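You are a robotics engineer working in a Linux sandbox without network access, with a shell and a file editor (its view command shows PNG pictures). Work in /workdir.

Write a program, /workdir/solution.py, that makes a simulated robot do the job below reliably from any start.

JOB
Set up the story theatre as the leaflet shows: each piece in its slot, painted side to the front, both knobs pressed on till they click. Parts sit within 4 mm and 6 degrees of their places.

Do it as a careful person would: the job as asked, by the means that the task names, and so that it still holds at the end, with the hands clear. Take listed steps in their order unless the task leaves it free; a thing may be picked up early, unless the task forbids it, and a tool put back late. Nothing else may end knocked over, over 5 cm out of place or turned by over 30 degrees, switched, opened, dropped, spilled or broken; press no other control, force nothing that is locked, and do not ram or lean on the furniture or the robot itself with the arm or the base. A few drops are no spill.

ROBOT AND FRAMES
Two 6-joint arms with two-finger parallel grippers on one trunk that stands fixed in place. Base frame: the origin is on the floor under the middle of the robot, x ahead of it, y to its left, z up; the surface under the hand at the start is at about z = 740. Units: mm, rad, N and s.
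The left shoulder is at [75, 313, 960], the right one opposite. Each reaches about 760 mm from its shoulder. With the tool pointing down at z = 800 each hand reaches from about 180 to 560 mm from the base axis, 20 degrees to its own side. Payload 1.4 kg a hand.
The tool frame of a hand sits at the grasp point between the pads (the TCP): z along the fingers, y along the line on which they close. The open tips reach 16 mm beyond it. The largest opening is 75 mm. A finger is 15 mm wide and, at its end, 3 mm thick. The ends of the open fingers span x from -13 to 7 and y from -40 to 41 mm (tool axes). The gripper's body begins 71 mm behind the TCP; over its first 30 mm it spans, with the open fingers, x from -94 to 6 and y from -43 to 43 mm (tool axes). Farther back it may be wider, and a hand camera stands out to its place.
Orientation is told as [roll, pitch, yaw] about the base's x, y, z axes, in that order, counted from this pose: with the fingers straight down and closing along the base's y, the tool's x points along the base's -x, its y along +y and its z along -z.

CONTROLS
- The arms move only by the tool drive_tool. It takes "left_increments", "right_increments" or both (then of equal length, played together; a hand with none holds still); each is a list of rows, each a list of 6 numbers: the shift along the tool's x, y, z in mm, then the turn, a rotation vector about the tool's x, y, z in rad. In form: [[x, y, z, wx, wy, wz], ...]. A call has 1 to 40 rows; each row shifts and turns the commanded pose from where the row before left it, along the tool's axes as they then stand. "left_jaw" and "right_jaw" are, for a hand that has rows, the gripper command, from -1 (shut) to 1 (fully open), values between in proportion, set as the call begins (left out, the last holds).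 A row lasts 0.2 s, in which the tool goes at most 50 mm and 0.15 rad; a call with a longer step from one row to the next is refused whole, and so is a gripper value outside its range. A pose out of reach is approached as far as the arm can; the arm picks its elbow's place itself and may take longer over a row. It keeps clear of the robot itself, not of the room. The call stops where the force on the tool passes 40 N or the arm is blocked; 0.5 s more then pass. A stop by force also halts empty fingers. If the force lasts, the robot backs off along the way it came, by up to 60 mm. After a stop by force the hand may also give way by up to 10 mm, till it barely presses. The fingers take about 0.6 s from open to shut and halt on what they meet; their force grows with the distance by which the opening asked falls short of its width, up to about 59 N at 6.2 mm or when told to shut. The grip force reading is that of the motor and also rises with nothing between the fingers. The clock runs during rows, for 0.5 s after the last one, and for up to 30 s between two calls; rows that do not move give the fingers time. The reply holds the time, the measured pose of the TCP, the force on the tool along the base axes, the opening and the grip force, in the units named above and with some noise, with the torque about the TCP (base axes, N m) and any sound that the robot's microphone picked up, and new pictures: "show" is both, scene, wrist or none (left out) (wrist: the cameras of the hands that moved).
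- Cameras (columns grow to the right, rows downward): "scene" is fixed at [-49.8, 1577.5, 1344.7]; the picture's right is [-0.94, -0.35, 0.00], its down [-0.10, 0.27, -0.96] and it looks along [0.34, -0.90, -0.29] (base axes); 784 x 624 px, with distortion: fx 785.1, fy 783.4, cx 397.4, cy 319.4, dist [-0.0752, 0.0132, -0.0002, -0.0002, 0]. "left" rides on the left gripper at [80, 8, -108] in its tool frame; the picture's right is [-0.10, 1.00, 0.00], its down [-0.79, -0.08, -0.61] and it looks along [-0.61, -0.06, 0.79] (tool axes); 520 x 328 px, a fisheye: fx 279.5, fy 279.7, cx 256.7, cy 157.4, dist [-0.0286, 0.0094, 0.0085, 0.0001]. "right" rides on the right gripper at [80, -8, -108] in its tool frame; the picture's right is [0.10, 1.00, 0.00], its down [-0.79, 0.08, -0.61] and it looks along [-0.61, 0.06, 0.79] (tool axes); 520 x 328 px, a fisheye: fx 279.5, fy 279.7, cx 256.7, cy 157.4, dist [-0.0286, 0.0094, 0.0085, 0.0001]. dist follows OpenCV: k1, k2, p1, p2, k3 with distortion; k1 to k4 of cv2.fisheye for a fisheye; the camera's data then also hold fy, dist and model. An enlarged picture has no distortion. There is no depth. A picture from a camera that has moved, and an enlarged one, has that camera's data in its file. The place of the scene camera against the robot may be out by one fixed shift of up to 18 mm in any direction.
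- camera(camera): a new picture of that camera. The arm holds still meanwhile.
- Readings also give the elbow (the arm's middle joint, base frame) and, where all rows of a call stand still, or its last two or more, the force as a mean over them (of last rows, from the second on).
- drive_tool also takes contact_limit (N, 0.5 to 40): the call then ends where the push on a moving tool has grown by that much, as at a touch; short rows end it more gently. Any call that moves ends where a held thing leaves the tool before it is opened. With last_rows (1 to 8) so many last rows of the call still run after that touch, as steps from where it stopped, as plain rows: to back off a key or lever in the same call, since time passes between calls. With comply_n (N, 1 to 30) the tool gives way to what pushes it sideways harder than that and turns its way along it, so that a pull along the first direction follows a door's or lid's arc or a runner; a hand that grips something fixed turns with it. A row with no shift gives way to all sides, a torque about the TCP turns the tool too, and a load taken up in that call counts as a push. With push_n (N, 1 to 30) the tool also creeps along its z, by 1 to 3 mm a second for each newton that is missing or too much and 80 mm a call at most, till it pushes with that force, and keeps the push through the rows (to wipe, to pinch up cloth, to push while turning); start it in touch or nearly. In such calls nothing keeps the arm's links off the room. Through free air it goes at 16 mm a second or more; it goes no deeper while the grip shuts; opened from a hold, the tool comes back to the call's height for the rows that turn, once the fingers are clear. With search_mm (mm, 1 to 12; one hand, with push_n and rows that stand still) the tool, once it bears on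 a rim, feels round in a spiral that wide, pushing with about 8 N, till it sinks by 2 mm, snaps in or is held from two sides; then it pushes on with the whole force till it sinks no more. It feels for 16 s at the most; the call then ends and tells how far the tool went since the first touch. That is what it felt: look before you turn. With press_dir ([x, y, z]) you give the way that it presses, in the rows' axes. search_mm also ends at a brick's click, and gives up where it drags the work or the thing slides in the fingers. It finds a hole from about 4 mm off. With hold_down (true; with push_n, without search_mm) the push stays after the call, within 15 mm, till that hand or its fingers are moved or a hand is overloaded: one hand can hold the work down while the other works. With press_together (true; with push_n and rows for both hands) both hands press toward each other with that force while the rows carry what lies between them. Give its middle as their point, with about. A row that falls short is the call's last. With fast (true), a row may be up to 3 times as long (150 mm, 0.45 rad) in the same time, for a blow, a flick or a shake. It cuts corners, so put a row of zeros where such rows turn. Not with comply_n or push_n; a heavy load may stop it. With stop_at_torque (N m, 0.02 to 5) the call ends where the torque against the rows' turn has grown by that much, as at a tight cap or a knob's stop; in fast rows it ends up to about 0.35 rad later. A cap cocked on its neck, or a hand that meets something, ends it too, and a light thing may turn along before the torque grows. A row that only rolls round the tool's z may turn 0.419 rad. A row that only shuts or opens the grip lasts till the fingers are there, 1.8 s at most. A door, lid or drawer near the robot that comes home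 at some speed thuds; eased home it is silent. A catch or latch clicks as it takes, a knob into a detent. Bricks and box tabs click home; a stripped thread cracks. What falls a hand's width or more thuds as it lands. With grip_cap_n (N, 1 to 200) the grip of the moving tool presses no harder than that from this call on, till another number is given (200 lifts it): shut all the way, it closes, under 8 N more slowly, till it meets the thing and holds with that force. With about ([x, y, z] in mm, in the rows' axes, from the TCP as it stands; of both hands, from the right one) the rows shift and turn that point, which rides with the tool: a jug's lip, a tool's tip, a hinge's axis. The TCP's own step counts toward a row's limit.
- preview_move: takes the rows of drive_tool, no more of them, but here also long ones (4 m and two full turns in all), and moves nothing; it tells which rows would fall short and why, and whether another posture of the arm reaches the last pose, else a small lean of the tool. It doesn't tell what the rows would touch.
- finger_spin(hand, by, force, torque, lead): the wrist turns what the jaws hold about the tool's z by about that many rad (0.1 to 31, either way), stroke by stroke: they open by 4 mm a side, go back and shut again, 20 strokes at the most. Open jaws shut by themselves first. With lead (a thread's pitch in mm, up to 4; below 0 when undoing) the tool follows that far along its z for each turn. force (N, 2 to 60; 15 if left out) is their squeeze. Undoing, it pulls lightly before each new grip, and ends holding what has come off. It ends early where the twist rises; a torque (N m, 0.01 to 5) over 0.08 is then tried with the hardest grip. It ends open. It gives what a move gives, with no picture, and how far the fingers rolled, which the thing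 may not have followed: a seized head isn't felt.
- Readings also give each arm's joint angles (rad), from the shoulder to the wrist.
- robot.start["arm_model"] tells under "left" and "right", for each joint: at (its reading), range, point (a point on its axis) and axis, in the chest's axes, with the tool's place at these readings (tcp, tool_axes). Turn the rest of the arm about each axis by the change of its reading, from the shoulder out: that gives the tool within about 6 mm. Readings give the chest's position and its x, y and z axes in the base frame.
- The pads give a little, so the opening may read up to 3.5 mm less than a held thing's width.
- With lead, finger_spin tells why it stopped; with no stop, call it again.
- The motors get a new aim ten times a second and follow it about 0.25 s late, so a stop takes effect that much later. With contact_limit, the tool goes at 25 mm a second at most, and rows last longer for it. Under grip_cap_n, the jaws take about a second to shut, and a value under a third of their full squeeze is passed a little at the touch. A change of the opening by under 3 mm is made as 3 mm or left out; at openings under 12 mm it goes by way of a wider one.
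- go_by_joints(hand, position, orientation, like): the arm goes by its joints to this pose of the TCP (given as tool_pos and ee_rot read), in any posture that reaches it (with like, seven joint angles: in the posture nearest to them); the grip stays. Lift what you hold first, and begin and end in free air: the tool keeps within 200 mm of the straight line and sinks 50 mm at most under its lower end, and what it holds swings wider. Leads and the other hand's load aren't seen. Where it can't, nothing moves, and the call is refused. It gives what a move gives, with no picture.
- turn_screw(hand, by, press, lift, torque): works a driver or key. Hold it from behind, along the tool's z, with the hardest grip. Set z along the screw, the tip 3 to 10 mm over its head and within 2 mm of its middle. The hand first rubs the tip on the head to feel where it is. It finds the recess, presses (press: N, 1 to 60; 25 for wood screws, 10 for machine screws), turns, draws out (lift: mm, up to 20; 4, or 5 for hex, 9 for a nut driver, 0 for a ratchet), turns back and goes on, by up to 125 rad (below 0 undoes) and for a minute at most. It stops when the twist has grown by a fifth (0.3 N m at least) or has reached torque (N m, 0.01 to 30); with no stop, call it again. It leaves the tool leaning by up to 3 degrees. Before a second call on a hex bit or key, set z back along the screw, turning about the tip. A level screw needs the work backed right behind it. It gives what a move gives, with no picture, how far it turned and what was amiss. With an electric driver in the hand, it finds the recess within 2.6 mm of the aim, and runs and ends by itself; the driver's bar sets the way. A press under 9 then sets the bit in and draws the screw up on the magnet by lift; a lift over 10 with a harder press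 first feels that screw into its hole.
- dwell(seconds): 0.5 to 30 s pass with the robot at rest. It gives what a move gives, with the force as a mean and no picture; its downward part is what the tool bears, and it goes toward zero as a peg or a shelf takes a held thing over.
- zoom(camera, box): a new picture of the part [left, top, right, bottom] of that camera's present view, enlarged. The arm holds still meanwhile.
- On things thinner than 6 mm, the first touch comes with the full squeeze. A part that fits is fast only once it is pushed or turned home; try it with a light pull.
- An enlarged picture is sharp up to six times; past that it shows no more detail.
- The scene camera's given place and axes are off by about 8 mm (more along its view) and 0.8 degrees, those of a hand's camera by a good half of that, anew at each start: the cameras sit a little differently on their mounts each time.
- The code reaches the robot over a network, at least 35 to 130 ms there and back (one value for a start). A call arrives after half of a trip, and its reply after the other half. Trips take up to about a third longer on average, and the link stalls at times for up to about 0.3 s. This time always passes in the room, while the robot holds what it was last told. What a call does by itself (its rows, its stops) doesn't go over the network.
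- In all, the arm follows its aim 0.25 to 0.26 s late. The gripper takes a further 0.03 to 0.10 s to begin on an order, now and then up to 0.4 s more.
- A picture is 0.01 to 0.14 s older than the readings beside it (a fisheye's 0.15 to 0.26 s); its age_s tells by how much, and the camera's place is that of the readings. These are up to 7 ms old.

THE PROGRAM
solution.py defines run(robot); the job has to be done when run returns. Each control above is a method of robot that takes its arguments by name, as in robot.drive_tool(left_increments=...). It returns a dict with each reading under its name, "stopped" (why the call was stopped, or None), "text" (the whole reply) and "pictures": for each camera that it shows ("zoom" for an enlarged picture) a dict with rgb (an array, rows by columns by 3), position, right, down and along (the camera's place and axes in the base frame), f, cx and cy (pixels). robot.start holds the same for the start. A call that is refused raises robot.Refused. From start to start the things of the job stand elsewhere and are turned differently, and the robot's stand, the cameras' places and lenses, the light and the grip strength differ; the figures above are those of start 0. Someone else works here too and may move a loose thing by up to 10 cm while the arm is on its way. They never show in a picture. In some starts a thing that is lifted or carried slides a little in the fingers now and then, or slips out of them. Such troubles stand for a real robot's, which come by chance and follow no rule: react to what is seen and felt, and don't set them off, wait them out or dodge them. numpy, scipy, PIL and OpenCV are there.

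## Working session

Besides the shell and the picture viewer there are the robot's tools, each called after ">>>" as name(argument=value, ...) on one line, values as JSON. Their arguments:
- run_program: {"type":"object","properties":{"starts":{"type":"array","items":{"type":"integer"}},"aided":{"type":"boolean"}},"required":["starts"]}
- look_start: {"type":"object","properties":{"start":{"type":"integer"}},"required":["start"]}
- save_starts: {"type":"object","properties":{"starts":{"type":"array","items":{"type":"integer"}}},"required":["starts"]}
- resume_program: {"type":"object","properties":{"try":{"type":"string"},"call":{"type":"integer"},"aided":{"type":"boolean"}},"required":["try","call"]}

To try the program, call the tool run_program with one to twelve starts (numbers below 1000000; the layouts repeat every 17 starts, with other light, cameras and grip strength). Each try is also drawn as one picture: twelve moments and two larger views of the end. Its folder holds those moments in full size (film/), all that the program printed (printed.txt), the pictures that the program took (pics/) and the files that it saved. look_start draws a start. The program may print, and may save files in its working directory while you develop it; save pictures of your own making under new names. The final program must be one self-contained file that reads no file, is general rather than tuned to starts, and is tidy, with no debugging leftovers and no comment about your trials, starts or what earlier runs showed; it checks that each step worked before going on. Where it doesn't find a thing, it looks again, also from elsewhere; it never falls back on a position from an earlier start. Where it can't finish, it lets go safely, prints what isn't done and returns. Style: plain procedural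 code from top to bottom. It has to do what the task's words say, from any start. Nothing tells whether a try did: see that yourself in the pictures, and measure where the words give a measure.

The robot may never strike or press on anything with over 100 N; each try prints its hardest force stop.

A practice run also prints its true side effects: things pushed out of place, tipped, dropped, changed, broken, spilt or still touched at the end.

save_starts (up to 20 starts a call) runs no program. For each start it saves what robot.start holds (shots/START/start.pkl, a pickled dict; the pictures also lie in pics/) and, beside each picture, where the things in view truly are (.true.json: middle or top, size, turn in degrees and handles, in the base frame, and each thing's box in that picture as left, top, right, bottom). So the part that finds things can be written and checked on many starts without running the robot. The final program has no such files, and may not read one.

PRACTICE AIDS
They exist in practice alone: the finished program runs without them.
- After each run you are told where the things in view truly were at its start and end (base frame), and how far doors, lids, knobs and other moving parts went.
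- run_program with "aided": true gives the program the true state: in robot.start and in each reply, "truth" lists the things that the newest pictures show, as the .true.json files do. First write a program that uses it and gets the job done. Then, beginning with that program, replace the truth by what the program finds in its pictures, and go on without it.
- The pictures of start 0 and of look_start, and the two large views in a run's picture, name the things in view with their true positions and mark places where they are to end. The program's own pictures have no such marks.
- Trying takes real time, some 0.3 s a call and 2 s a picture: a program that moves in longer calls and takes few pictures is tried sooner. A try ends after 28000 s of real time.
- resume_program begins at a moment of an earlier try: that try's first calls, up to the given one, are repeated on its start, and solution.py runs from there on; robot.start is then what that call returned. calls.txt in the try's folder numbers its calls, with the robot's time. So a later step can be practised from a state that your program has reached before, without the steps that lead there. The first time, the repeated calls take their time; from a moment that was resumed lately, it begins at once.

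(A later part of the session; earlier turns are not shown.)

```bash
cd /workdir && cat src/g_find.py src/h_job.py
```

```text
# ---------------------------------------------------------------- finding things

COLOURS = {'table': (0.05, 0.14), 'wall': (-0.03, -0.02), 'green': (-0.22, -0.52), 'wood': (0.22, -0.42),
           'cream': (0.06, -0.18), 'blue': (-0.55, 0.55), 'yellow': (0.22, -1.5), 'red': (1.3, -0.3),
           'leaf': (-0.5, -1.2), 'sky': (-0.22, 0.1)}  # log(red / green), log(blue / green)
CELL, CORNER = 4, np.array([100, -760])  # the plan of the table: mm a cell, and its first cell


def colour_classes(view):
    """Each pixel's nearest colour, as its place in COLOURS; -1 where it is too dark to tell."""
    if 'classes' not in view:
        rgb = cv2.GaussianBlur(view['rgb'].astype(np.float32), (0, 0), 0.8) + 8
        chroma = np.log(rgb[..., ::2] / rgb[..., 1:2])
        classes = norm(chroma[:, :, None] - np.float32(list(COLOURS.values()))).argmin(2)
        view['classes'] = np.where((rgb.max(2) < 85) & (norm(chroma) < 0.45), -1, classes)
    return view['classes']


def plan_of(view, height):
    """The colours that the view shows on a level plane, as a mask for each."""
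    cells = CORNER + CELL * np.stack(np.meshgrid(np.arange(180), np.arange(380)), 2)
    uv = pixels(view, np.dstack([cells, np.full(cells.shape[:2], height)]))
    seen = in_picture(view, uv)
    u, v = np.int32(uv * seen[..., None] + 0.5).transpose(2, 0, 1)
    classes = np.where(seen, colour_classes(view)[v, u], -1)
    return {colour: np.float32(classes == i) for i, colour in enumerate(COLOURS)}


def likely_places(view, colour, height, size, count=2):
    """Poses where a rectangle of this colour, with another colour round it, fits the view best."""
    plan = plan_of(view, height)
    evidence = 2 * plan[colour] - sum(plan.values())
    reach = int(norm(size) / 2 / CELL) + 6
    offsets = CELL * np.stack(np.meshgrid(*[np.arange(-reach, reach + 1)] * 2), 2)
    turns, scores = np.arange(0, np.pi, 5 * DEG), []
    for turn in turns:
        beyond = (np.abs(offsets @ pose(rz=turn)[:2, :2]) - np.array(size) / 2).max(2)
        body, ring = np.float32(beyond < 0), np.float32((beyond > 4) & (beyond < 20))
        scores.append(cv2.filter2D(0.6 * evidence + 0.4 * plan[colour], -1, body / body.sum(), borderType=0) +
                      cv2.filter2D(0.5 * plan['table'] - plan[colour], -1, ring / ring.sum(), borderType=0))
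    scores, places = np.array(scores), []
    for _ in range(count):
        k, row, column = np.unravel_index(scores.argmax(), scores.shape)
        if scores[k, row, column] > 0.35:
            places.append(pose(*(CORNER + CELL * np.array([column, row])), height, rz=turns[k]))
        scores[:, max(row - 10, 0):row + 11, max(column - 10, 0):column + 11] = -1
    return places


def find_carrier(view, name):
    """Seek the stage, the board or the tray anywhere in this view."""
    model, at, trials = MODELS[name], AT[name], []
    colour = {'stage': 'green', 'board': 'wood', 'tray': 'cream'}[name]
    for T in likely_places(view, colour, CARRIERS[name], (model['high'] - model['low'])[:2], 1):
        for turn in np.arange(0, 2 * np.pi, np.pi if name == 'stage' else np.pi / 2):
            x, P = STATE['x'].copy(), STATE['P'].copy()
            x[at] = *T[:2, 3], yaw_of(T) + turn
            P[at], P[:, at] = 0, 0
            P[at, at] = np.diag([500, 500, 2.0]) ** 2
            trials.append(trial_fit(view, name, group(name), [], x, P, slack(8, 8, 8, 2.5, 2.5, 3)))
    share, x, P = max(trials, key=lambda trial: trial[0], default=(0, None, None))
    note('find', view, name, [round(t[0], 2) for t in trials])
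    if share > 0.55:
        STATE.update(x=x, P=P)
        STATE['found'].add(name)
    refresh(view)
    return share > 0.55


def visible(view, points, scene):
    """Which points the view's camera has in sight."""
    eye = view['T'][:3, 3]
    nearer = points + 2 * (eye - points) / norm(eye - points)[:, None]
    return in_picture(view, pixels(view, points), 15) & ~hidden(eye, nearer, scene)


def viewpoint(hand, points, distance, toward=(0, 0, 1), keep_off=(), seed=0):
    """A tool pose from which this hand's camera sees the points, if it can be from that side and distance."""
    random, middle, now = np.random.default_rng(seed), points.mean(0), true_joints(hand)
    lens, toward, poses, options = STATE['lens'][hand], np.array(toward) / norm(toward), [where(hand)], []
    for way in toward + random.normal(0, 0.6, (2500, 3)):
        sight_line = pose(rx=random.uniform(-0.25, 0.25), ry=-random.uniform(0.17, 0.42))
        T = pose(ry=math.atan2(norm(way[:2]), way[2]), rz=math.atan2(way[1], way[0])) @ \
            pose(z=distance * random.uniform(0.95, 1.5) ** 2, rz=random.uniform(-np.pi, np.pi)) @ DOWN @ sight_line.T
        poses.append(shifted(T @ pose(*-lens['seat'][:3, 3]), middle))
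    for T in poses:
        q, margin = posture(hand, T)
        way = apply(T, lens['seat'][:3, 3]) - middle
        aside = 1 - (T[:3, :3] @ lens['seat'][:3, 2]) @ -way / norm(way)
        if margin > 0.1 and way[2] > 0.25 * norm(way) and abs(T[1, 3]) < 600:
            options.append((way @ toward / norm(way) - 0.7 * abs(math.log(norm(way) / distance)) - aside -
                            0.06 * norm(q - now) + 0.08 * (T is poses[0]), q, T))
    boxes = boxes_of(things(riders(hand)) + robot_parts(OTHER[hand]) + list(keep_off) + [(ROOM, np.eye(4))])
    scene, best = things() + robot_parts(OTHER[hand]), []
    for score, q, T in sorted(options, key=lambda option: -option[0]):
        if len(best) < 25 and clearance(arm_points(hand, q, load=group(hand)), boxes) > 35:
            seen = visible(dict(lens, T=T @ lens['seat']), points, scene + arm_parts(hand, q, read_gap(hand))[1:4])
            best.append((score + 1.5 * seen.mean(), T))
    if not best:
        raise Trouble(f'no place for the {hand} camera')
    return max(best, key=lambda option: option[0])[1]


def lookouts(hand):
    """Tool poses high over the table that differ in every joint."""
    s = SIDE[hand]
    return [pose(x, s * y, 1010, s * roll * DEG, -tilt * DEG, s * yaw * DEG) @ DOWN for x, y, roll, tilt, yaw in (
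        (300, 330, 0, 15, 0), (330, 170, 0, 10, -50), (340, 260, -15, 0, 55), (290, 400, 0, 3, -10),
        (380, 120, -10, 20, -20), (390, 420, 0, 20, 10))]


def find_table_edge(view):
    """The line x = a + b y along the table's near edge, if this view shows enough of it."""
    plan = plan_of(view, TABLE)
    table = cv2.erode(plan['table'], np.ones((3, 3), np.uint8))
    rows = np.flatnonzero(table.any(1))
    first = table[rows].argmax(1)
    y, x = CORNER[1] + CELL * rows, CORNER[0] + CELL * (first - 2)
    keep = (np.abs(y) < 400) & (x < 420) & (plan['wood'][rows, np.maximum(first - 5, 0)] > 0)
    if keep.sum() > 40:
        slope, offset = theilslopes(x[keep], y[keep], method='joint')[:2]
        STATE['edge'] = offset, slope


def inside_table(points):
    """How far the points lie behind the table's near edge."""
    return points[..., 0] - STATE['edge'][0] - STATE['edge'][1] * points[..., 1]


def support_at(xy):
    """The carrier or the table under a point, and the height of its top."""
    for name in STATE['found']:
        if (np.abs(apply(inv(where(name)), (*xy, 0))[:2]) < MODELS[name]['high'][:2]).all():
            return name, CARRIERS[name]
    return 'table', TABLE


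def find_loose(view, name):
    """Seek the arch or a knob, standing anywhere in this view; of several knobs, take the nearest free one."""
    refresh(view)
    if name == 'arch':
        guesses = likely_places(view, 'blue', 762, (270, 30), 1)
    else:
        stats, middles = cv2.connectedComponentsWithStats(np.uint8(plan_of(view, 757)['yellow']))[2:]
        guesses = [pose(*(CORNER + CELL * middle), 757) for stat, middle in zip(stats[1:], middles[1:]) if 8 < stat[4] < 90]
    others, found = things([name]), []
    for guess in guesses:
        parent, guess[2, 3] = support_at(guess[:2, 3])
        T, share, _ = fit([view], group(name), guess, slack(8, 8, 0.7, 0.3, 0.3, 3), others)
        note('loose', view, name, share, T[:3, 3])
        taken = any(gap_between(T, where(knob))[0] < 15 for knob in KNOBS if knob != name and knob in STATE['on'])
        if share > 0.6 and not taken:
            found.append((share if name == 'arch' else T[1, 3] * (1 if name == KNOBS[0] else -1), parent, T))
    if found:
        put(name, *max(found, key=lambda option: option[0])[1:])
    return bool(found)


def sight_carriers(view):
    return [name for name in sorted(STATE['found']) if sight(view, name)]


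def seek(name):
    """Look over the table, from one place after another, till the thing is found."""
    hands = sorted(SIDE, key=lambda hand: (bool(riders(hand)), (hand == 'left') != (name == 'board')))
    for index, hand in itertools.product((0, 4, 3, 5, 1, 2), hands):
        make_room(hand, [lookouts(hand)[index]])
        travel(hand, lookouts(hand)[index], 30)
        view = look(hand)
        for carrier in STATE['found'] - {name}:
            if not sight(view, carrier):
                find_carrier(view, carrier)
        if find_carrier(view, name) if name in CARRIERS else find_loose(view, name):
            return
    raise Trouble(f'the {name} is nowhere to be seen')


def survey():
    """Find everything, and learn the arms' errors by seeing the carriers from several postures."""
    for name, (_, _, _, x, y) in SLOTS.items():
        STATE['on'][name] = ('board', pose(x, y))
    STATE['on'].update(zip(PILLARS, [('tray', pose(x, 70, 14)) for x in (-5, 75)]))
    for hand in SIDE:
        sight_fingers(look(hand))
    for hand, own in (('left', 'board'), ('right', 'tray')):
        for T in lookouts(hand)[:4]:
            make_room(hand, [T])
            travel(hand, T, 30)
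            view = look(hand)
            for name in (own, 'stage'):
                if name not in STATE['found'] or not sight(view, name):
                    find_carrier(view, name)
        find_table_edge(view)
    for name in ('arch', *KNOBS):
        find_loose(view, name)
    for name in (*CARRIERS, 'arch', *KNOBS):
        if name not in STATE['found'] and name not in STATE['on']:
            seek(name)
    STATE.setdefault('edge', (points_of(things())[:, 0].min() - 10, 0))
    note(STATE['edge'], {n: dg(untwist(where(n)))[[0, 1, 5]].round() for n in (*CARRIERS, 'arch', *KNOBS)})


# ---------------------------------------------------------------- taking and letting go

# where the pads go (x, z), the thickness there, and in how many turns about z the part looks the same
GRIPS = {'hare': (2, 16, 8, 1), 'duck': (0, 15, 8, 1), 'sheep': (1, 19, 8, 1), 'barn': (0, 30, 8, 1),
         'gate': (0, 22, 8, 1), 'tree': (0, 56, 8, 1), 'backdrop': (0, 75, 8, 1),
         'left curtain': (2, 70, 8, 1), 'right curtain': (-2, 70, 8, 1), 'arch': (0, 30, 12, 2),
         **dict.fromkeys(PILLARS, (0, 90, 22, 4)), **dict.fromkeys(KNOBS, (0, 11, 21, 12))}
TABS = {**{name: (slot[2], 8) for name, slot in SLOTS.items()}, **dict.fromkeys(PILLARS, (14, 14))}
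PADS = pose(2, 0, -10)  # the tool, seen from the middle of its pads
SPARE = 16  # how much wider than a part the fingers open


def seat_of(name):
    """Where a part belongs, in the stage's frame."""
    if name in SLOTS:
        return pose(*SLOTS[name][:2])
    x = {'left': -122, 'right': 122, 'arch': 0}[name.split()[0]]
    return pose(x, -56, 0 if name in PILLARS else SHOULDER + 16 * (name in KNOBS))


def goal_of(name):
    """Where a part belongs; of its look-alike turns, the one that is nearest to how it is now."""
    goal, step = where('stage') @ seat_of(name), 2 * np.pi / GRIPS[name][3]
    return goal @ pose(rz=step * round(yaw_of(inv(goal) @ where(name)) / step))


def misfit(name):
    return untwist(inv(goal_of(name)) @ where(name))


def backed_off(name, G):
    """The tool pose, in the part's frame, where the fingers are just clear of the part."""
    points = apply(inv(G), MODELS[name]['points'])
    between = points[(points[:, 0] < 20) & (points[:, 0] > points[:, 2] - 45)]
    return G @ pose(z=between[:, 2].min() - 26)


def pose_worth(hand, name, T, G, boxes):
    """How well the hand reaches the part at T with grasp G; below 0 if it doesn't."""
    poses = [T @ G, shifted(T @ G, (0, 0, 35)), T @ backed_off(name, G)]
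    q, margin = posture(hand, poses[0])
    margin = min([margin] + [posture(hand, P)[1] + 0.03 for P in poses[1:] if margin > 0.06])
    if margin < 0.06:
        return -1
    room = clearance(arm_points(hand, q, GRIPS[name][2] + SPARE), boxes)
    return min(margin, 0.35) + min(room, 8) / 80 if room > 2.5 else -1


def choose_grasp(hand, name, goal, seating=False):
    """The best grasp for carrying a part to a goal; its worth is 0 if there is none."""
    x, z, _, turns = GRIPS[name]
    boxes, own = boxes_of(things([name]) + [(ROOM, np.eye(4))]), boxes_of(group(name))
    angles, options = np.arange(max(turns, 2)) * 2 * np.pi / max(turns, 2), []
    for tilt, up, aside in itertools.product(range(-48, 25, 6), (0, 12, 24) if z > 50 else (0,),
                                             (0, -30, -55, -80, 30, 55, 80) if name == 'backdrop' else (0,)):
        grasps = [pose(x + aside, 0, z + up, ry=tilt * DEG, rz=angle) @ DOWN @ PADS for angle in angles]
        fits = [clearance(points_of([(PALM, G), (CAMERA, G)]), own) > 8 for G in grasps]
        first, last = ([pose_worth(hand, name, T, G, boxes) if good else -1 for G, good in zip(grasps, fits)]
                       for T in (where(name), goal))
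        for j in np.flatnonzero(np.array(last) > 0) if seating and name in TABS else ():
            last[j] = min(last[j], max(corners_to_lead(hand, name, goal, grasps[j]), default=[-1])[0])
        for i, j in itertools.product(range(len(angles)), repeat=2):
            if min(first[i], last[j]) > 0 and (i == j or turns > 1):
                turn = wrap(angles[j] - angles[i])
                worth = 1 + 0.5 * first[i] + last[j] - abs(tilt + 12) / (100 if name in KNOBS else 250) - up / 250
                options.append(dict(worth=worth - 0.01 * abs(turn) - abs(aside) / 500, hand=hand, G=grasps[i],
                                    goal=goal @ pose(rz=turn), first=first[i], last=last[j], tilt=tilt, up=up+aside/100))
    best = max(options, key=lambda option: option['worth'], default=dict(worth=0, first=0, last=0))
    note('grasp', hand, name, [round(best.get(k, 0), 2) for k in ('worth', 'tilt', 'up', 'first', 'last')])
    return best


def check_part(hand, name):
    """Look whether a part is still where it was; if not, find it again and give up this approach."""
    parent, view = STATE['on'][name][0], look(hand)
    if parent == 'table':
        sight_carriers(view)
    elif not sight(view, parent):
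        seek(parent)
        raise Trouble(f'the {parent} was not where it had been')
    loose = name == 'arch' or name in KNOBS
    if not sight_thing([view], name, slack(3, 3, 0.5, 0.3, 0.3, 1.5) if loose else slack(0.5, 0.3, 0.3, 0.3, 0.3, 0.5), 0.4):
        del STATE['on'][name]
        seek(name)
        raise Trouble(f'the {name} was not where it had been')


def take(hand, name, G):
    """Grip a part and lift it off what it stands in."""
    parent, thickness, near = STATE['on'][name][0], GRIPS[name][2], backed_off(name, G)
    make_room(hand, [where(name) @ G, where(name) @ near])
    travel(hand, where(name) @ near, 6, thickness + SPARE)
    check_part(hand, name)
    settle(hand, where(name) @ near, 3, 2)
    if slide(hand, where(name) @ G @ pose(z=-2), 8)['stopped']:
        slide(hand, where(name) @ near)
        raise Trouble(f'the fingers met something on the way to the {name}')
    check_part(hand, name)
    settle(hand, where(name) @ G, 1.6, 3)
    note('at grasp', de(where(name) @ G, where(hand)))
    held = inv(where(hand)) @ where(name)
    set_jaw(hand, 0)
    note('shut', read_gap(hand), de(where(name) @ G, where(hand)))
    if not thickness - 4 < read_gap(hand) < thickness + 2:
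        set_jaw(hand, thickness + SPARE)
        slide(hand, where(name) @ near)
        raise Trouble(f'the grip on the {name} is wrong')
    off = untwist(inv(where(name) @ G) @ where(hand))
    put(name, hand, where(hand) @ inv(G @ twist(off * (1, 0, 1, 0, 1, 0))))
    slide(hand, shifted(where(hand), (0, 0, 30)), 3)
    note('lifted', forces(hand), read_gap(hand), STATE['reply']['stopped'])
    if parent in CARRIERS:
        disturb(parent, 1)
    check_grip(hand, name)


def check_grip(hand, name):
    if read_gap(hand) < GRIPS[name][2] - 5:
        raise Trouble(f'the {name} has slipped out')


def let_go(hand, name, parent):
    """Open the fingers and draw them back."""
    put(name, parent, where(name))
    G = inv(where(name)) @ where(hand)
    set_jaw(hand, GRIPS[name][2] + SPARE - 2)
    note('opened', de(where(name) @ G, where(hand)))
    settle(hand, where(name) @ G, 3, 1)
    slide(hand, where(name) @ backed_off(name, G), 6)
    if parent in CARRIERS:
        disturb(parent, 1)


def tool_for(name, T):
    """The tool pose that brings the held part to T."""
    return T @ inv(STATE['on'][name][1])


def set_down(hand, name, T):
    """Stand the held part on the table or on a carrier."""
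    parent = support_at(T[:2, 3])[0]
    make_room(hand, [tool_for(name, T)])
    travel(hand, tool_for(name, shifted(T, (0, 0, 30))), 5)
    check_grip(hand, name)
    sight_carriers(look(hand))
    slide(hand, tool_for(name, shifted(T, (0, 0, 4))), 5)
    press(hand, 2, rest=10)
    let_go(hand, name, parent)
    put(name, parent, pose(*where(name)[:2, 3], T[2, 3], rz=yaw_of(where(name))))
    check_part(hand, name)


# ---------------------------------------------------------------- fitting a part into its place

def watch(hand, name, poses):
    """Bring the other hand's camera to where it sees the held part's place, clear of the arm at these part poses."""
    marks = [(x, -4, z) for x in np.array([-0.6, 0.6]) * MODELS[name]['low'][0] for z in (0, 8, 14, 20, 28)]
    arms = [part for T in poses for part in arm_parts(hand, posture(hand, tool_for(name, T))[0], read_gap(hand))]
    toward = where('stage')[:3, :3] @ (0.5 * SIDE[hand], -1, 0.7)
    for seed in range(3):
        T = viewpoint(OTHER[hand], apply(poses[0], marks), 240 + 60 * seed, toward, arms, seed)
        if route(OTHER[hand], posture(OTHER[hand], T)[0]):
            return travel(OTHER[hand], T, 30)


def measure(hand, name, slid=2.0):
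    """See the stage and the held part from both hands."""
    check_grip(hand, name)
    corners = np.array(list(itertools.product(*zip(MODELS[name]['low'] - 25, MODELS[name]['high'] + 25))))
    around = np.r_[apply(where(name), corners), apply(where('stage') @ pose(*seat_of(name)[:2, 3]), corners * (1, 1, 0))]
    views = [look(hand), look(OTHER[hand], around)]
    views = [view for view in views if sight(view, 'stage')]
    if not views:
        seek('stage')
        raise Trouble('the stage was not where it had been')
    G = inv(STATE['on'][name][1])
    about_pads = adjoint(G @ inv(PADS))
    for size in (slid, 3 * slid):
        if sight_thing(views, name, about_pads @ slack(size, 0.4, size, 0.8, 1.5 * size, 0.8) @ about_pads.T, 0.6):
            break
    else:
        raise Trouble(f'the {name} is not seen in the fingers')
    note('measured', name, dg(misfit(name)))


def leaning(name, goal, corner, lean, dip, inset_x, inset_y, height=0.0):
    """The part's pose with one corner of its tab lowest, at this height over a point within the slot's corner."""
    half = np.array(TABS[name]) / 2
    tip = np.r_[half * corner, -TAB]
    return goal @ pose(*(half - (inset_x, inset_y)) * corner, height, -corner[1] * lean, corner[0] * dip) @ pose(*-tip)


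def corners_to_lead(hand, name, goal, G):
    """Ways to tilt a part over its slot that have room and are in reach: worth, corner, lean and dip."""
    boxes, options = boxes_of(things([name, 'stage']) + [(ROOM, np.eye(4))]), []
    for corner, size in itertools.product(itertools.product((1, -1), repeat=2), (1, 0.7)):
        dip, lean = size * np.arctan(np.array([3.2 if name in SLOTS else 2.6, 2.6]) / TABS[name])
        q, margin = posture(hand, leaning(name, goal, corner, lean, dip, -8, -8) @ G)
        if margin > 0.05:
            room = clearance(arm_points(hand, q, GRIPS[name][2], [(MODELS[name], inv(G))]), boxes)
            options += [(size * (min(margin, 0.35) + min(room, 25) / 250), corner, lean, dip)] * int(room > 6)
    return sorted(options, reverse=True)


def insert_tab(hand, name, attempt):
    """Set a corner of the tab into the slot, slide it against the slot's end and then its side, and stand it up."""
    options = corners_to_lead(hand, name, goal_of(name), inv(STATE['on'][name][1]))
    if not options:
        raise Trouble(f'no room to tilt the {name}')
    _, corner, lean, dip = options[attempt // 2 % len(options)]

    def tool(*key):
        return tool_for(name, leaning(name, goal_of(name), corner, *key))

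    make_room(hand, [tool(lean, dip, -8, -8), tool(lean, 0, -8, -8)], 12)
    slide(hand, tool(lean, dip, 3.5, 3.5, 9), 8)
    sight(look(hand), 'stage')
    slide(hand, tool(lean, dip, 3.5, 3.5, 3), 4)
    settle(hand, tool(lean, dip, 3.5, 3.5, 3), 1.2, 2)
    note('corner', corner, lean / DEG, de(leaning(name, goal_of(name), corner, lean, dip, 3.5, 3.5, 3), where(name)))
    give = (9 + 2 * attempt) * (norm(apply(STATE['on'][name][1], (0, 0, -TAB)) - (-44, 0, -166)) / 200) ** 2
    keys = [(lean, dip, 3.5, 3.5), (lean, dip, 3.5, 3.5), (lean, dip, -give, 3.5), (lean, 0, -give, 3.5),
            (lean, 0, -give / 3, -give), (0, 0, 0, -give / 2), (0, 0, 0, 0)]
    for a, b, rows in zip(np.array(keys), np.array(keys[1:]), (8, 8, 8, 8, 12, 4)):
        moves = [inv(tool(*a)) @ tool(*(a + (b - a) * i / rows)) for i in range(1, rows + 1)]
        reply = press(hand, 1.5, moves, 1)
        tip = np.r_[np.array(TABS[name]) / 2 * corner, -TAB]
        note(' key', (apply(inv(goal_of(name)) @ where(name), tip) - tip - (0, 0, 12)) * (-corner[0], -corner[1], 1), dg(misfit(name))[3:], forces(hand), reply['stopped'])
    disturb('stage', 3)


def press_home(hand, name, force):
    """Push a part down in its place, upright and rocking a little."""
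    now, upright = where(hand), shifted(goal_of(name), (0, 0, misfit(name)[2]))
    moves = [inv(now) @ blend(now, tool_for(name, upright), i / 3) for i in (1, 2, 3)]
    moves += [inv(now) @ tool_for(name, upright @ pose(3 * math.sin(t), 3 * math.sin(2 * t)))
              for t in np.linspace(0, 2 * np.pi, 13)[1:]]
    reply = press(hand, force, moves, 3)
    note('pressed', dg(misfit(name)), forces(hand), reply['stopped'])
    disturb('stage', 1.5)


def fit_tab(hand, name):
    for attempt in range(8):
        height = misfit(name)[2]
        if height > TAB - 4:
            if height < TAB + 4:
                slide(hand, shifted(where(hand), (0, 0, 8)), 4)
            insert_tab(hand, name, attempt)
        if misfit(name)[2] < TAB - 3:
            press_home(hand, name, 6 + 2 * attempt)
        measure(hand, name)
        if norm(misfit(name)[:3]) < 1.5:
            return
    raise Trouble(f'the {name} does not go into its slot')
```

```bash
cd /workdir && cat src/i_drag.py src/j_steps.py devhead.py dev.py fake.py t2.py par.sh lg.sh b.sh; nproc
```

```text
# ---------------------------------------------------------------- sliding the stage and the board

# wood that can be pinched between a slot and another slot or the rim: x, y of its middle, its width, the slot's length
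HANDLES = {'stage': [(x, 41, 29.6, 30) for x in (-68, -2, 66)] + [(x, 52.1, 51.8, 30) for x in (-68, -2, 66)] +
                    [(x, 71.1, 13.8, 50) for x in (-55, 0, 55)] + [(x, -49.1, 57.8, 20) for x in (-47, 0, 47)] +
                    [(x, -69.1, 17.8, 18) for x in (-96, 96)],
           'board': [(x, -134.6, 30.8, 20) for x in (-75, 0, 75)] + [(0, -80, 61.6, 20)]}
SWEEP = np.array([1, 1, 160])  # mm for x, y and yaw


def flat_pose(name, point):
    return pose(point[0], point[1], CARRIERS[name], rz=point[2])


def pinches(name):
    """Ways to pinch a carrier or a piece in it: worth, the tool in its frame, width, opening, the fingers' depth."""
    outline = np.concatenate([np.linspace(a, b, 50) for a, b in (
        ((7, 0, -4), (7, 0, 16)), ((7, 0, 16), (-7, 0, 16)), ((-7, 0, 16), (-25, 0, -4)))])
    for tilt, turn in itertools.product(range(-42, 13, 9), (0, np.pi)):
        R, worth = pose(ry=tilt * DEG, rz=turn) @ DOWN, -abs(tilt + 15) / 60
        along, _, height = apply(R, outline).T
        for x, y, width, length in HANDLES[name]:
            depths = [d for d in np.arange(4, 10) if np.ptp(along[height < height.min() + d]) < length - 3.5]
            if depths:
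                sunk = along[height < height.min() + depths[-1]]
                G = shifted(R, (x - (sunk.min() + sunk.max()) / 2, y, -height.min() - depths[-1]))
                yield worth + depths[-1] / 9 - math.hypot(x, y) / 200, G, width, width + 4.5, depths[-1]
        for piece in set(riders(name)) & {'hare', 'duck', 'gate'}:
            local = STATE['on'][piece][1]
            G = shifted(local @ R, (0, 0, 8 - height.min()))
            yield worth + 1 - norm(local[:2, 3]) / 200, G, 8, 8 + SPARE, MODELS[piece]['high'][2] - 8


def room_for(name, without=()):
    """A function that tells, for rows of (x, y, yaw), the carrier's room toward each neighbour and each limit."""
    half = MODELS[name]['high'][:2]
    others = [(apply(where(other), (MODELS[other]['high'] + MODELS[other]['low']) / 2)[:2], where(other)[:2, :2].T,
               (MODELS[other]['high'] - MODELS[other]['low'])[:2] / 2)
              for other in sorted(STATE['found']) + riders('table') if other != name and other not in without]
    farthest = max(where(name)[0, 3] + np.abs(where(name)[0, :2]) @ half + 25, 660)

    def room(points):
        c, s = np.cos(points[:, 2]), np.sin(points[:, 2])
        axes = np.array([[c, s], [-s, c]]).transpose(2, 0, 1)
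        reach = np.abs(axes[:, :, 0]) @ half
        gaps = [inside_table(points) - 40, farthest - points[:, 0] - reach, points[:, 0] - reach - 140]
        for middle, its_axes, its_half in others:
            way, shares = points[:, :2] - middle, np.abs(axes @ its_axes.T)
            gaps.append(np.c_[np.abs((axes @ way[:, :, None])[..., 0]) - half - shares @ its_half,
                              np.abs(way @ its_axes.T) - its_half - half @ shares].max(1))
        return np.array(gaps)
    return room


def slide_way(name, goal, without=()):
    """Close-set points (x, y, yaw) along which the carrier can slide to the goal, and the least room on the way."""
    start, room, options = STATE['x'][AT[name]] * SWEEP, room_for(name, without), []
    turn = wrap(goal[2] - start[2] / SWEEP[2])

    def strain(inner, end):
        way = np.r_[[start], inner.reshape(-1, 3), [end]]
        cramped = np.maximum(25 - room(np.r_[way, (way[1:] + way[:-1]) / 2] / SWEEP), 0)
        return np.r_[np.diff(way, axis=0).ravel(), cramped.ravel() ** 2 / 8]

    for by, ahead in itertools.product((turn, turn - 2 * np.pi * np.sign(turn))[:1 + (abs(turn) > 2)], (0, 120)):
        end, shares = np.r_[goal[:2], start[2] + by * SWEEP[2]], np.linspace(0, 1, 16)[1:-1, None]
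        guess = start + (end - start) * shares - np.sin(np.pi * shares) * (ahead, 0, 0)
        found = least_squares(strain, guess.ravel(), args=(end,), max_nfev=60)
        options.append((found.cost, np.r_[[start], found.x.reshape(-1, 3), [end]]))
    way = min(options, key=lambda option: option[0])[1]
    along = np.r_[0, np.cumsum(norm(np.diff(way, axis=0)))]
    way = np.array([np.interp(np.linspace(0, along[-1], int(along[-1] / 10) + 2), along, w) for w in way.T]).T / SWEEP
    return way, room(way).min()


def choose_pinch(name, way):
    """The hand and pinch that take the carrier farthest along the way, and how many of its points that is."""
    boxes, options = boxes_of(things([name]) + [(ROOM, np.eye(4))]), []
    around = boxes_of(things([name, *riders(name)]) + [(ROOM, np.eye(4))])
    for (worth, G, width, opening, depth), hand in itertools.product(pinches(name), SIDE):
        margin = posture(hand, shifted(where(name) @ G, (0, 0, depth + 18)))[1]
        if margin > 0.06:
            margins = itertools.takewhile(lambda m: m > 0.08, (posture(hand, flat_pose(name, p) @ G)[1] for p in way))
            count = len(list(margins))
            options.append((count + 3 * worth + 4 * min(margin, 0.3), count, hand, G, width, opening, depth))
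    for _, count, hand, G, width, opening, depth in sorted(options, key=lambda option: -option[0]):
        points = [arm_points(hand, posture(hand, flat_pose(name, p) @ G)[0], opening) for p in way[:count:2]]
        if count > 1 and clearance(points[0], boxes) > 3 and min(clearance(p, around) for p in points) > 3:
            return hand, G, width, opening, depth, count
    raise Trouble(f'no hand can pinch the {name}')


def pinch_and_slide(name, way):
    hand, G, width, opening, depth, count = choose_pinch(name, way)
    note('pinch', hand, dg(untwist(G @ DOWN)), width, depth, count, len(way))

    def above(height):
        return shifted(where(name) @ G, (0, 0, depth + height))

    make_room(hand, [flat_pose(name, point) @ G for point in way[:count]] + [above(20)])
    travel(hand, above(18), 6, opening)
    for height in (5, 2.5):
        if not sight(look(hand), name):
            seek(name)
            return
        slide(hand, above(height), 5)
    settle(hand, above(2.5), 1.2, 3)
    note('over', de(above(2.5), where(hand)))
    slide(hand, above(-depth), 3, contact_limit=8)
    disturb(name, 1)
    sight(look(hand), name)
    off = where(hand)[2, 3] - above(-depth)[2, 3]
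    note('in', de(above(-depth), where(hand)), STATE['reply']['stopped'])
    if depth - off > 2.5:
        set_jaw(hand, 0)
        note('pinched', read_gap(hand))
        if abs(read_gap(hand) - width + 1) < 3:
            G = inv(where(name)) @ where(hand)
            reply = drive(hand, [to_read(hand, shifted(flat_pose(name, p) @ G, (0, 0, 1))) for p in way[1:count]])
            T = where(hand) @ inv(G)
            note('slid', de(flat_pose(name, way[count - 1]), T), forces(hand), reply['stopped'])
            STATE['x'][AT[name]] = *T[:2, 3], yaw_of(T)
            disturb(name, 4)
        set_jaw(hand, opening)
    slide(hand, shifted(where(hand), (0, 0, depth + 20)), 4)
    if not sight(look(hand), name):
        seek(name)
    note('now', STATE['x'][AT[name]] * (1, 1, 57.3), way[-1] * (1, 1, 57.3))


def slide_carrier(name, goal, within=14):
    for _ in range(8):
        away = STATE['x'][AT[name]] - goal
        if norm(np.r_[away[:2], wrap(away[2])] * SWEEP) < within:
            return
        way, room = slide_way(name, goal)
        note('way', name, len(way), room)
        if room < -15:
            raise Trouble(f'the {name} has no room to slide')
        pinch_and_slide(name, way)
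    raise Trouble(f'the {name} does not slide to its place')


def free_place(name, wish, give, without=()):
    """The place (x, y, yaw) with room round it that is nearest to the wish; give tells how little each number matters."""
    room = room_for(name, without)

    def strain(point):
        return np.r_[(point - wish) / give, np.maximum(25 - room(point[None])[:, 0], 0) / 8]

    return least_squares(strain, np.array(wish, float), x_scale=give).x


def working_place(name):
    """Where the stage or the board is handiest: facing the robot, near the table's edge."""
    y, behind, nearest, yaw = {'stage': (0, 82, 330, -90), 'board': (310, 62, 372, -85)}[name]
    wish = max(STATE['edge'][0] + STATE['edge'][1] * y + behind, nearest), y, yaw * DEG
    return free_place(name, wish, (8, 120, 12 * DEG), ['arch'])


def set_arch_aside():
    """Lay the arch in the tray."""
    boxes, options = boxes_of(things(['arch', 'tray']) + [(dict(solids=MODELS['tray']['solids'][:5]), where('tray'))]), []
    for x, y, yaw in itertools.product(range(-110, 111, 10), range(-120, 121, 10), range(0, 180, 15)):
        T = where('tray') @ pose(x, y, 0, rz=yaw * DEG)
        if abs(x) + 135 * abs(math.cos(yaw * DEG)) < 125 and abs(y) + 135 * abs(math.sin(yaw * DEG)) < 145:
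            options.append((min(clearance(apply(T, MODELS['arch']['points']), boxes), 30), T))
    for _, T in sorted(options, key=lambda option: -option[0])[:5]:
        for hand in ('right', 'left'):
            grasp = choose_grasp(hand, 'arch', T)
            if grasp['worth']:
                take(hand, 'arch', grasp['G'])
                return set_down(hand, 'arch', grasp['goal'])
    raise Trouble('the arch cannot be laid aside')


def bring_stage():
    """Turn the stage to face the robot and draw it near; the board and the arch give way if they must."""
    STATE.setdefault('board was', STATE['x'][AT['board']].copy())
    if slide_way('stage', working_place('stage'), ['arch'])[1] < 6:
        slide_carrier('board', STATE['board was'] + (0, 36, 0))
    goal = working_place('stage')
    note('working place', goal * (1, 1, 57.3))
    if slide_way('stage', goal)[1] < min(slide_way('stage', goal, ['arch'])[1], 15) - 3:
        set_arch_aside()
    slide_carrier('stage', goal)


def put_board_back():
    slide_carrier('board', free_place('board', STATE['board was'], (10, 10, 8 * DEG)), 20)


# ---------------------------------------------------------------- the steps

def best_grasp(name):
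    goal = where('stage') @ seat_of(name)
    return max((choose_grasp(hand, name, goal, True) for hand in SIDE), key=lambda grasp: grasp['worth'])


def install(name):
    grasp = best_grasp(name)
    if grasp['first'] < 0.22 and STATE['on'][name][0] == 'board':
        slide_carrier('board', working_place('board'))
        grasp = best_grasp(name)
    if not grasp['worth']:
        raise Trouble(f'the {name} is out of reach')
    hand, G, goal = grasp['hand'], grasp['G'], grasp['goal']
    take(hand, name, G)
    above = shifted(goal, (0, 0, 30))
    make_room(hand, [tool_for(name, goal), tool_for(name, above)])
    travel(hand, tool_for(name, above), 6)
    watch(hand, name, [goal, above] + [leaning(name, goal, corner, lean, dip * share, -8, -8) for share in (0, 1)
                                       for _, corner, lean, dip in corners_to_lead(hand, name, goal, G)[:2]])
    measure(hand, name)
    checkpoint('above ' + name)
    fit_tab(hand, name)
    let_go(hand, name, 'stage')
    view = look(hand)
    sight(view, 'stage', [name])
    sight_thing([view], name, slack(1, 1, 1, 1, 1, 1))
    note('placed', name, dg(misfit(name)))
    put(name, 'stage', goal_of(name))


import glob, pickle, time, copy, traceback
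np.set_printoptions(precision=2,suppress=True,linewidth=200)
import io
LOG=io.StringIO();np.set_printoptions(legacy='1.25');FAKE=[0];REC=[];SAVE=[0]
def dg(v): return np.r_[v[:3],np.degrees(v[3:])]
def de(A,B): return dg(untwist(inv(A)@B))
def overlay(view,parts,scale=2):
    im=cv2.resize(view['rgb'][:,:,::-1],None,fx=scale,fy=scale,interpolation=cv2.INTER_CUBIC)
    for u in (pixels(view,seen_edges(view,parts,np.eye(4),[],3000)[:,:3])+.5)*scale-.5:
        cv2.circle(im,(int(round(u[0])),int(round(u[1]))),0,(255,0,255),-1)
    return im
def note(*a):
    print(f'[{len(REC)}]',*[np.round(x,2) if isinstance(x,float) else (x['hand'][0]+('z' if 'model' not in x else '')) if isinstance(x,dict) and 'hand' in x else x for x in a],file=LOG)
class Recorder:
    def __init__(s,r): s.r=r;s.start=r.start;s.Refused=r.Refused
    def __getattr__(s,n):
        def f(**k):
            r=getattr(s.r,n)(**k)
            for l in r.get('text','').split('\n'):
                if l and not l.startswith(('left_','right_','chest','time','left joints','right joints')) and n not in('camera','zoom'): note('   TEXT',l[:260])
            REC.append((n,k,{a:(b if a!='pictures' else {c:{x:y for x,y in p.items() if x!='rgb'} for c,p in b.items()}) for a,b in r.items()}))
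            return r
        return f
def dev_run(robot,body):
    t=time.time()
    try: body(Recorder(robot))
    except Exception: note(traceback.format_exc());print(traceback.format_exc()[-300:])
    open('log.txt','w').write(LOG.getvalue())
    print('calls',len(REC),'sim',STATE['reply']['time'],'real',round(time.time()-t),'cpu',round(time.process_time()))
    if not FAKE[0]: pickle.dump((robot.start,REC),open('rec.pkl','wb'))
def checkpoint(tag):
    note('checkpoint',tag)
    if not FAKE[0]: pickle.dump({k:v for k,v in STATE.items() if k not in('robot',)},open(f'state_{len(REC)}.pkl','wb'))
def forces(h,r=None):
    r=r or STATE['reply'];return np.array(r.get(h+'_mean force',r[h+'_ft_force']))
def resume(robot,d,n):
    STATE.update(pickle.load(open(glob.glob(f'/workdir/runs/{d}*/state_{n}.pkl')[0],'rb')));STATE['robot']=robot
    if 'left_tool_pos' in robot.start: STATE['reply']=robot.start
    call('dwell',seconds=.5)
import glob,pickle,json,time
for _f in sorted(glob.glob('/workdir/src/*.py')): exec(compile(open(_f).read(),_f,'exec'))
np.set_printoptions(precision=2,suppress=True,linewidth=200)
def note(*a): print(a[0],*[np.round(x,2) if isinstance(x,float) else x for x in a[2:]])
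def draw(view,parts,scene=(),scale=2,img=None,col=(255,0,255),most=3000):
    im=cv2.resize(view['rgb'][:,:,::-1],None,fx=scale,fy=scale,interpolation=cv2.INTER_CUBIC) if img is None else img
    rows=seen_edges(view,parts,np.eye(4),scene,most)
    for u in (pixels(view,rows[:,:3])+.5)*scale-.5:
        cv2.circle(im,(int(round(u[0])),int(round(u[1]))),0 if scale<2 else 1,col,-1)
    return im
def tile(ims,n,w=None):
    if w: ims=[cv2.resize(i,(w,int(i.shape[0]*w/i.shape[1])),interpolation=cv2.INTER_AREA) for i in ims]
    H=max(i.shape[0] for i in ims);W=max(i.shape[1] for i in ims)
    ims=[np.pad(i,((0,H-i.shape[0]),(0,W-i.shape[1]),(0,0))) for i in ims]
    ims+=[np.zeros_like(ims[0])]*(-len(ims)%n)
    return np.vstack([np.hstack(ims[i:i+n]) for i in range(0,len(ims),n)])
def dg(v): return np.r_[v[:3],np.degrees(v[3:])]
def loadpic(path):
    p=json.load(open(path[:-4]+'.json'));p['rgb']=cv2.imread(path)[:,:,::-1].copy();return make_view(p)
class Replay:
    """Gives the recorded replies of a run, in order."""
    class Refused(Exception): pass
    def __init__(s,d,at=0):
        s.start,s.rec=pickle.load(open(d+'/rec.pkl','rb'));s.i=at;s.d=d
        fs=[f for f in sorted(glob.glob(d+'/pics/*.png'),key=lambda f:int(f.split('/')[-1].split('_')[0])) if not f.split('/')[-1].startswith('000_')]
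        s.file={};k=len(fs)-sum(len(r[2].get('pictures',{})) for r in s.rec)
        for i,r in enumerate(s.rec):
            for c in r[2].get('pictures',{}): s.file[i,c]=fs[k];k+=1
    def get(s,i):
        r=dict(s.rec[i][2]);r['pictures']={c:dict(p,rgb=cv2.imread(s.file[i,c])[:,:,::-1].copy()) for c,p in r.get('pictures',{}).items()};return r
    def __getattr__(s,n):
        def f(**k):
            assert s.rec[s.i][0]==n,(s.i,n,s.rec[s.i][0]);s.i+=1;return s.get(s.i-1)
        return f
def load_state(d,n):
    STATE.clear();STATE.update(pickle.load(open(f'{d}/state_{n}.pkl','rb')));STATE['robot']=Replay(d,n)
def pic(d,*calls,w=None,n=3,out='v/a.png'):
    R=Replay(d);cv2.imwrite(out,tile([p['rgb'][:,:,::-1] for i in calls for p in R.get(i-1)['pictures'].values()],n,w))
"""Kinematic stand-in for the robot: no vision, no physics. Tests the planners."""
exec(open('/workdir/dev.py').read())
import lay,sys,traceback
VERB=[0]
def note(*a):
    if VERB[0]: print('  ',*[np.round(x,2) if isinstance(x,float) else x for x in a if not isinstance(x,dict)])
def de(A,B): return dg(untwist(inv(A)@B))
def checkpoint(t): pass
def forces(h): return 0
class Fake:
    class Refused(Exception): pass
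    def __init__(s,i):
        s.start=pickle.load(open(f'/workdir/shots/{i%17}/start.pkl','rb'));s.r={k:v for k,v in s.start.items() if k!='pictures'};s.calls=0;s.pics=0;s.t=0;s.short=0
    def drive_tool(s,**k):
        s.calls+=1;r=dict(s.r);r['stopped']=None
        for h in SIDE:
            if h+'_increments' in k:
                T=pose(*r[h+'_tool_pos'],*r[h+'_ee_rot'])@DOWN
                assert len(k[h+'_increments'])<=40
                for row in k[h+'_increments']:
                    assert norm(row[:3])<=50 and norm(row[3:])<=.15,row
                    T=T@twist(np.array(row));s.t+=.2
                q,m=inverse(h,T)
                if m<0: s.short+=1;note('SHORT',h,m,q,[f.name for f in traceback.extract_stack()][-6:-3])
                sd=SIDE[h]
                r[h+'_tool_pos']=T[:3,3].tolist();r[h+'_ee_rot']=Rotation.from_matrix((T@inv(DOWN))[:3,:3]).as_euler('xyz').tolist()
                r[h+'_joint angles']=[-sd*q[0],q[1],0,q[2],q[3],sd*q[4]+np.pi/2,sd*q[5]]
                if h+'_jaw' in k:
                    g=(k[h+'_jaw']+1)*37.5;r[h+'_finger_gap']=g if g>0 else r[h+'_finger_gap']-(SPARE if STATE.get('mode')!='pinch' or abs(r[h+'_finger_gap']-24)<.01 else 4.5)-.7
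        s.r=r;return r
    def dwell(s,**k): return s.r
def look(hand,points=None):
    STATE['robot'].pics+=1;return dict(hand=hand)
def sight(*a,**k): return True
def sight_thing(*a,**k): return True
_ps=pinch_and_slide
def pinch_and_slide(*a,**k):
    STATE['mode']='pinch'
    try: return _ps(*a,**k)
    finally: STATE['mode']=None
def setup(i,jitter=0):
    rb=Fake(i);STATE.clear();start_belief(rb);rng=np.random.default_rng(i)
    T=lay.things(i%17);g=lambda n:[t for t in T if t['name']==n]
    P=lambda t,z:pose(*t['centre'][:2],z,rz=t['yaw']*DEG)
    pl=sorted(g('stage pillar'),key=lambda t:-t['centre'][1])[0]
    W={'stage':P(g('theatre stage')[0],0),'board':P(g('meadow backdrop')[0],0)@pose(0,-115),'tray':P(pl,0)@pose(5,-70)}
    for n,X in W.items(): STATE['x'][AT[n]]=*X[:2,3],yaw_of(X);STATE['found'].add(n)
    for name,(_,_,_,x,y) in SLOTS.items(): STATE['on'][name]=('board',pose(x,y))
    STATE['on'].update(zip(PILLARS,[('tray',pose(x,70,14)) for x in (-5,75)]))
    for n,t in zip(('arch',*KNOBS),g('stage arch')+sorted(g('round knob'),key=lambda t:-t['centre'][1])):
        par,z=support_at(t['centre'][:2]);put(n,par,P(t,z))
    STATE['edge']=(min(apply(where(n),MODELS[n]['points'])[:,0].min() for n in (*CARRIERS,'arch'))-28,0)
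    return rb
def plan_picture(ways=()):
    im=np.full((560,1300,3),255,np.uint8);f=lambda p:np.int32(np.c_[650-p[:,1],760-p[:,0]])
    def R(n,T,c): cv2.polylines(im,[f(apply(T,np.c_[box(MODELS[n]['low'][0],MODELS[n]['high'][0],MODELS[n]['low'][1],MODELS[n]['high'][1]),np.zeros(4)]))],True,c,2)
    for n,w in ways:
        for p in w[::4]: R(n,flat_pose(n,p),(0,200,0))
    for n in list(STATE['found'])+list(STATE['on']): R(n,where(n),(0,0,0))
    cv2.line(im,(0,int(760-STATE['edge'][0])),(1300,int(760-STATE['edge'][0])),(0,0,255),2)
    return im

def press(hand,force,moves=(),rest=4,**o):
    name=riders(hand)[0]
    return drive(hand,[read_tool(hand)@T for T in moves],rest)
def fit_tab(hand,name):
    if name in SLOTS or name in PILLARS: insert_tab(hand,name,0)
    slide(hand,tool_for(name,goal_of(name)))
exec(open('fake.py').read())
OUT=[]
def note(*a):
    if a[0]=='pinch': OUT.append(f'P({a[1][0]},{a[3]:.0f},{a[5]}/{a[6]})')
    if a[0]=='way': OUT.append(f'{a[1]}{a[3]:.0f}')
    if a[0]=='grasp' and a[3][0]: OUT.append(f'{a[1][0]}{a[3][1]}/{a[3][4]*100:.0f}')
    if a[0]=='corner': OUT.append(f'{a[2]:.0f}')
    if a[0]=='SHORT': OUT.append('SHORT'+str((round(a[2],2),a[3],a[4])))
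for i in eval(sys.argv[1]):
    rb=setup(i);t=time.time();OUT.clear()
    try:
        bring_stage();OUT.append(str(np.round(STATE['x'][AT['stage']]*(1,1,57.3))))
        for name in list(SLOTS)+list(PILLARS):
            OUT.append(''.join(x[:2] for x in name.split()));install(name)
            if name=='right curtain': put_board_back();OUT.append(str(np.round((STATE['x'][AT['board']]-STATE['board was'])*(1,1,57.3))))
    except Trouble as e: OUT.append('XXX '+str(e))
    print(i,' '.join(OUT),'|',rb.calls,rb.pics,round(rb.t),round(time.time()-t),flush=True)
export OMP_NUM_THREADS=1 OPENBLAS_NUM_THREADS=1
python3 $1 "range(0,17,2)" > /tmp/o0 2>&1 & python3 $1 "range(1,17,2)" > /tmp/o1 2>&1; wait; cat /tmp/o0 /tmp/o1 | sort -n -s
# usage: sh lg.sh run-dir [pattern]
grep -v "sight\|thing\|loose\|find\|fingers\|checkpoint\|at grasp\|lifted\| key\|opened\|grasp .*\[0, 0" runs/$1/log.txt | cut -c1-${2:-150}
cat src/*.py devhead.py tmp_run.py > solution.py && python -c "exec(open('solution.py').read())"
2
```

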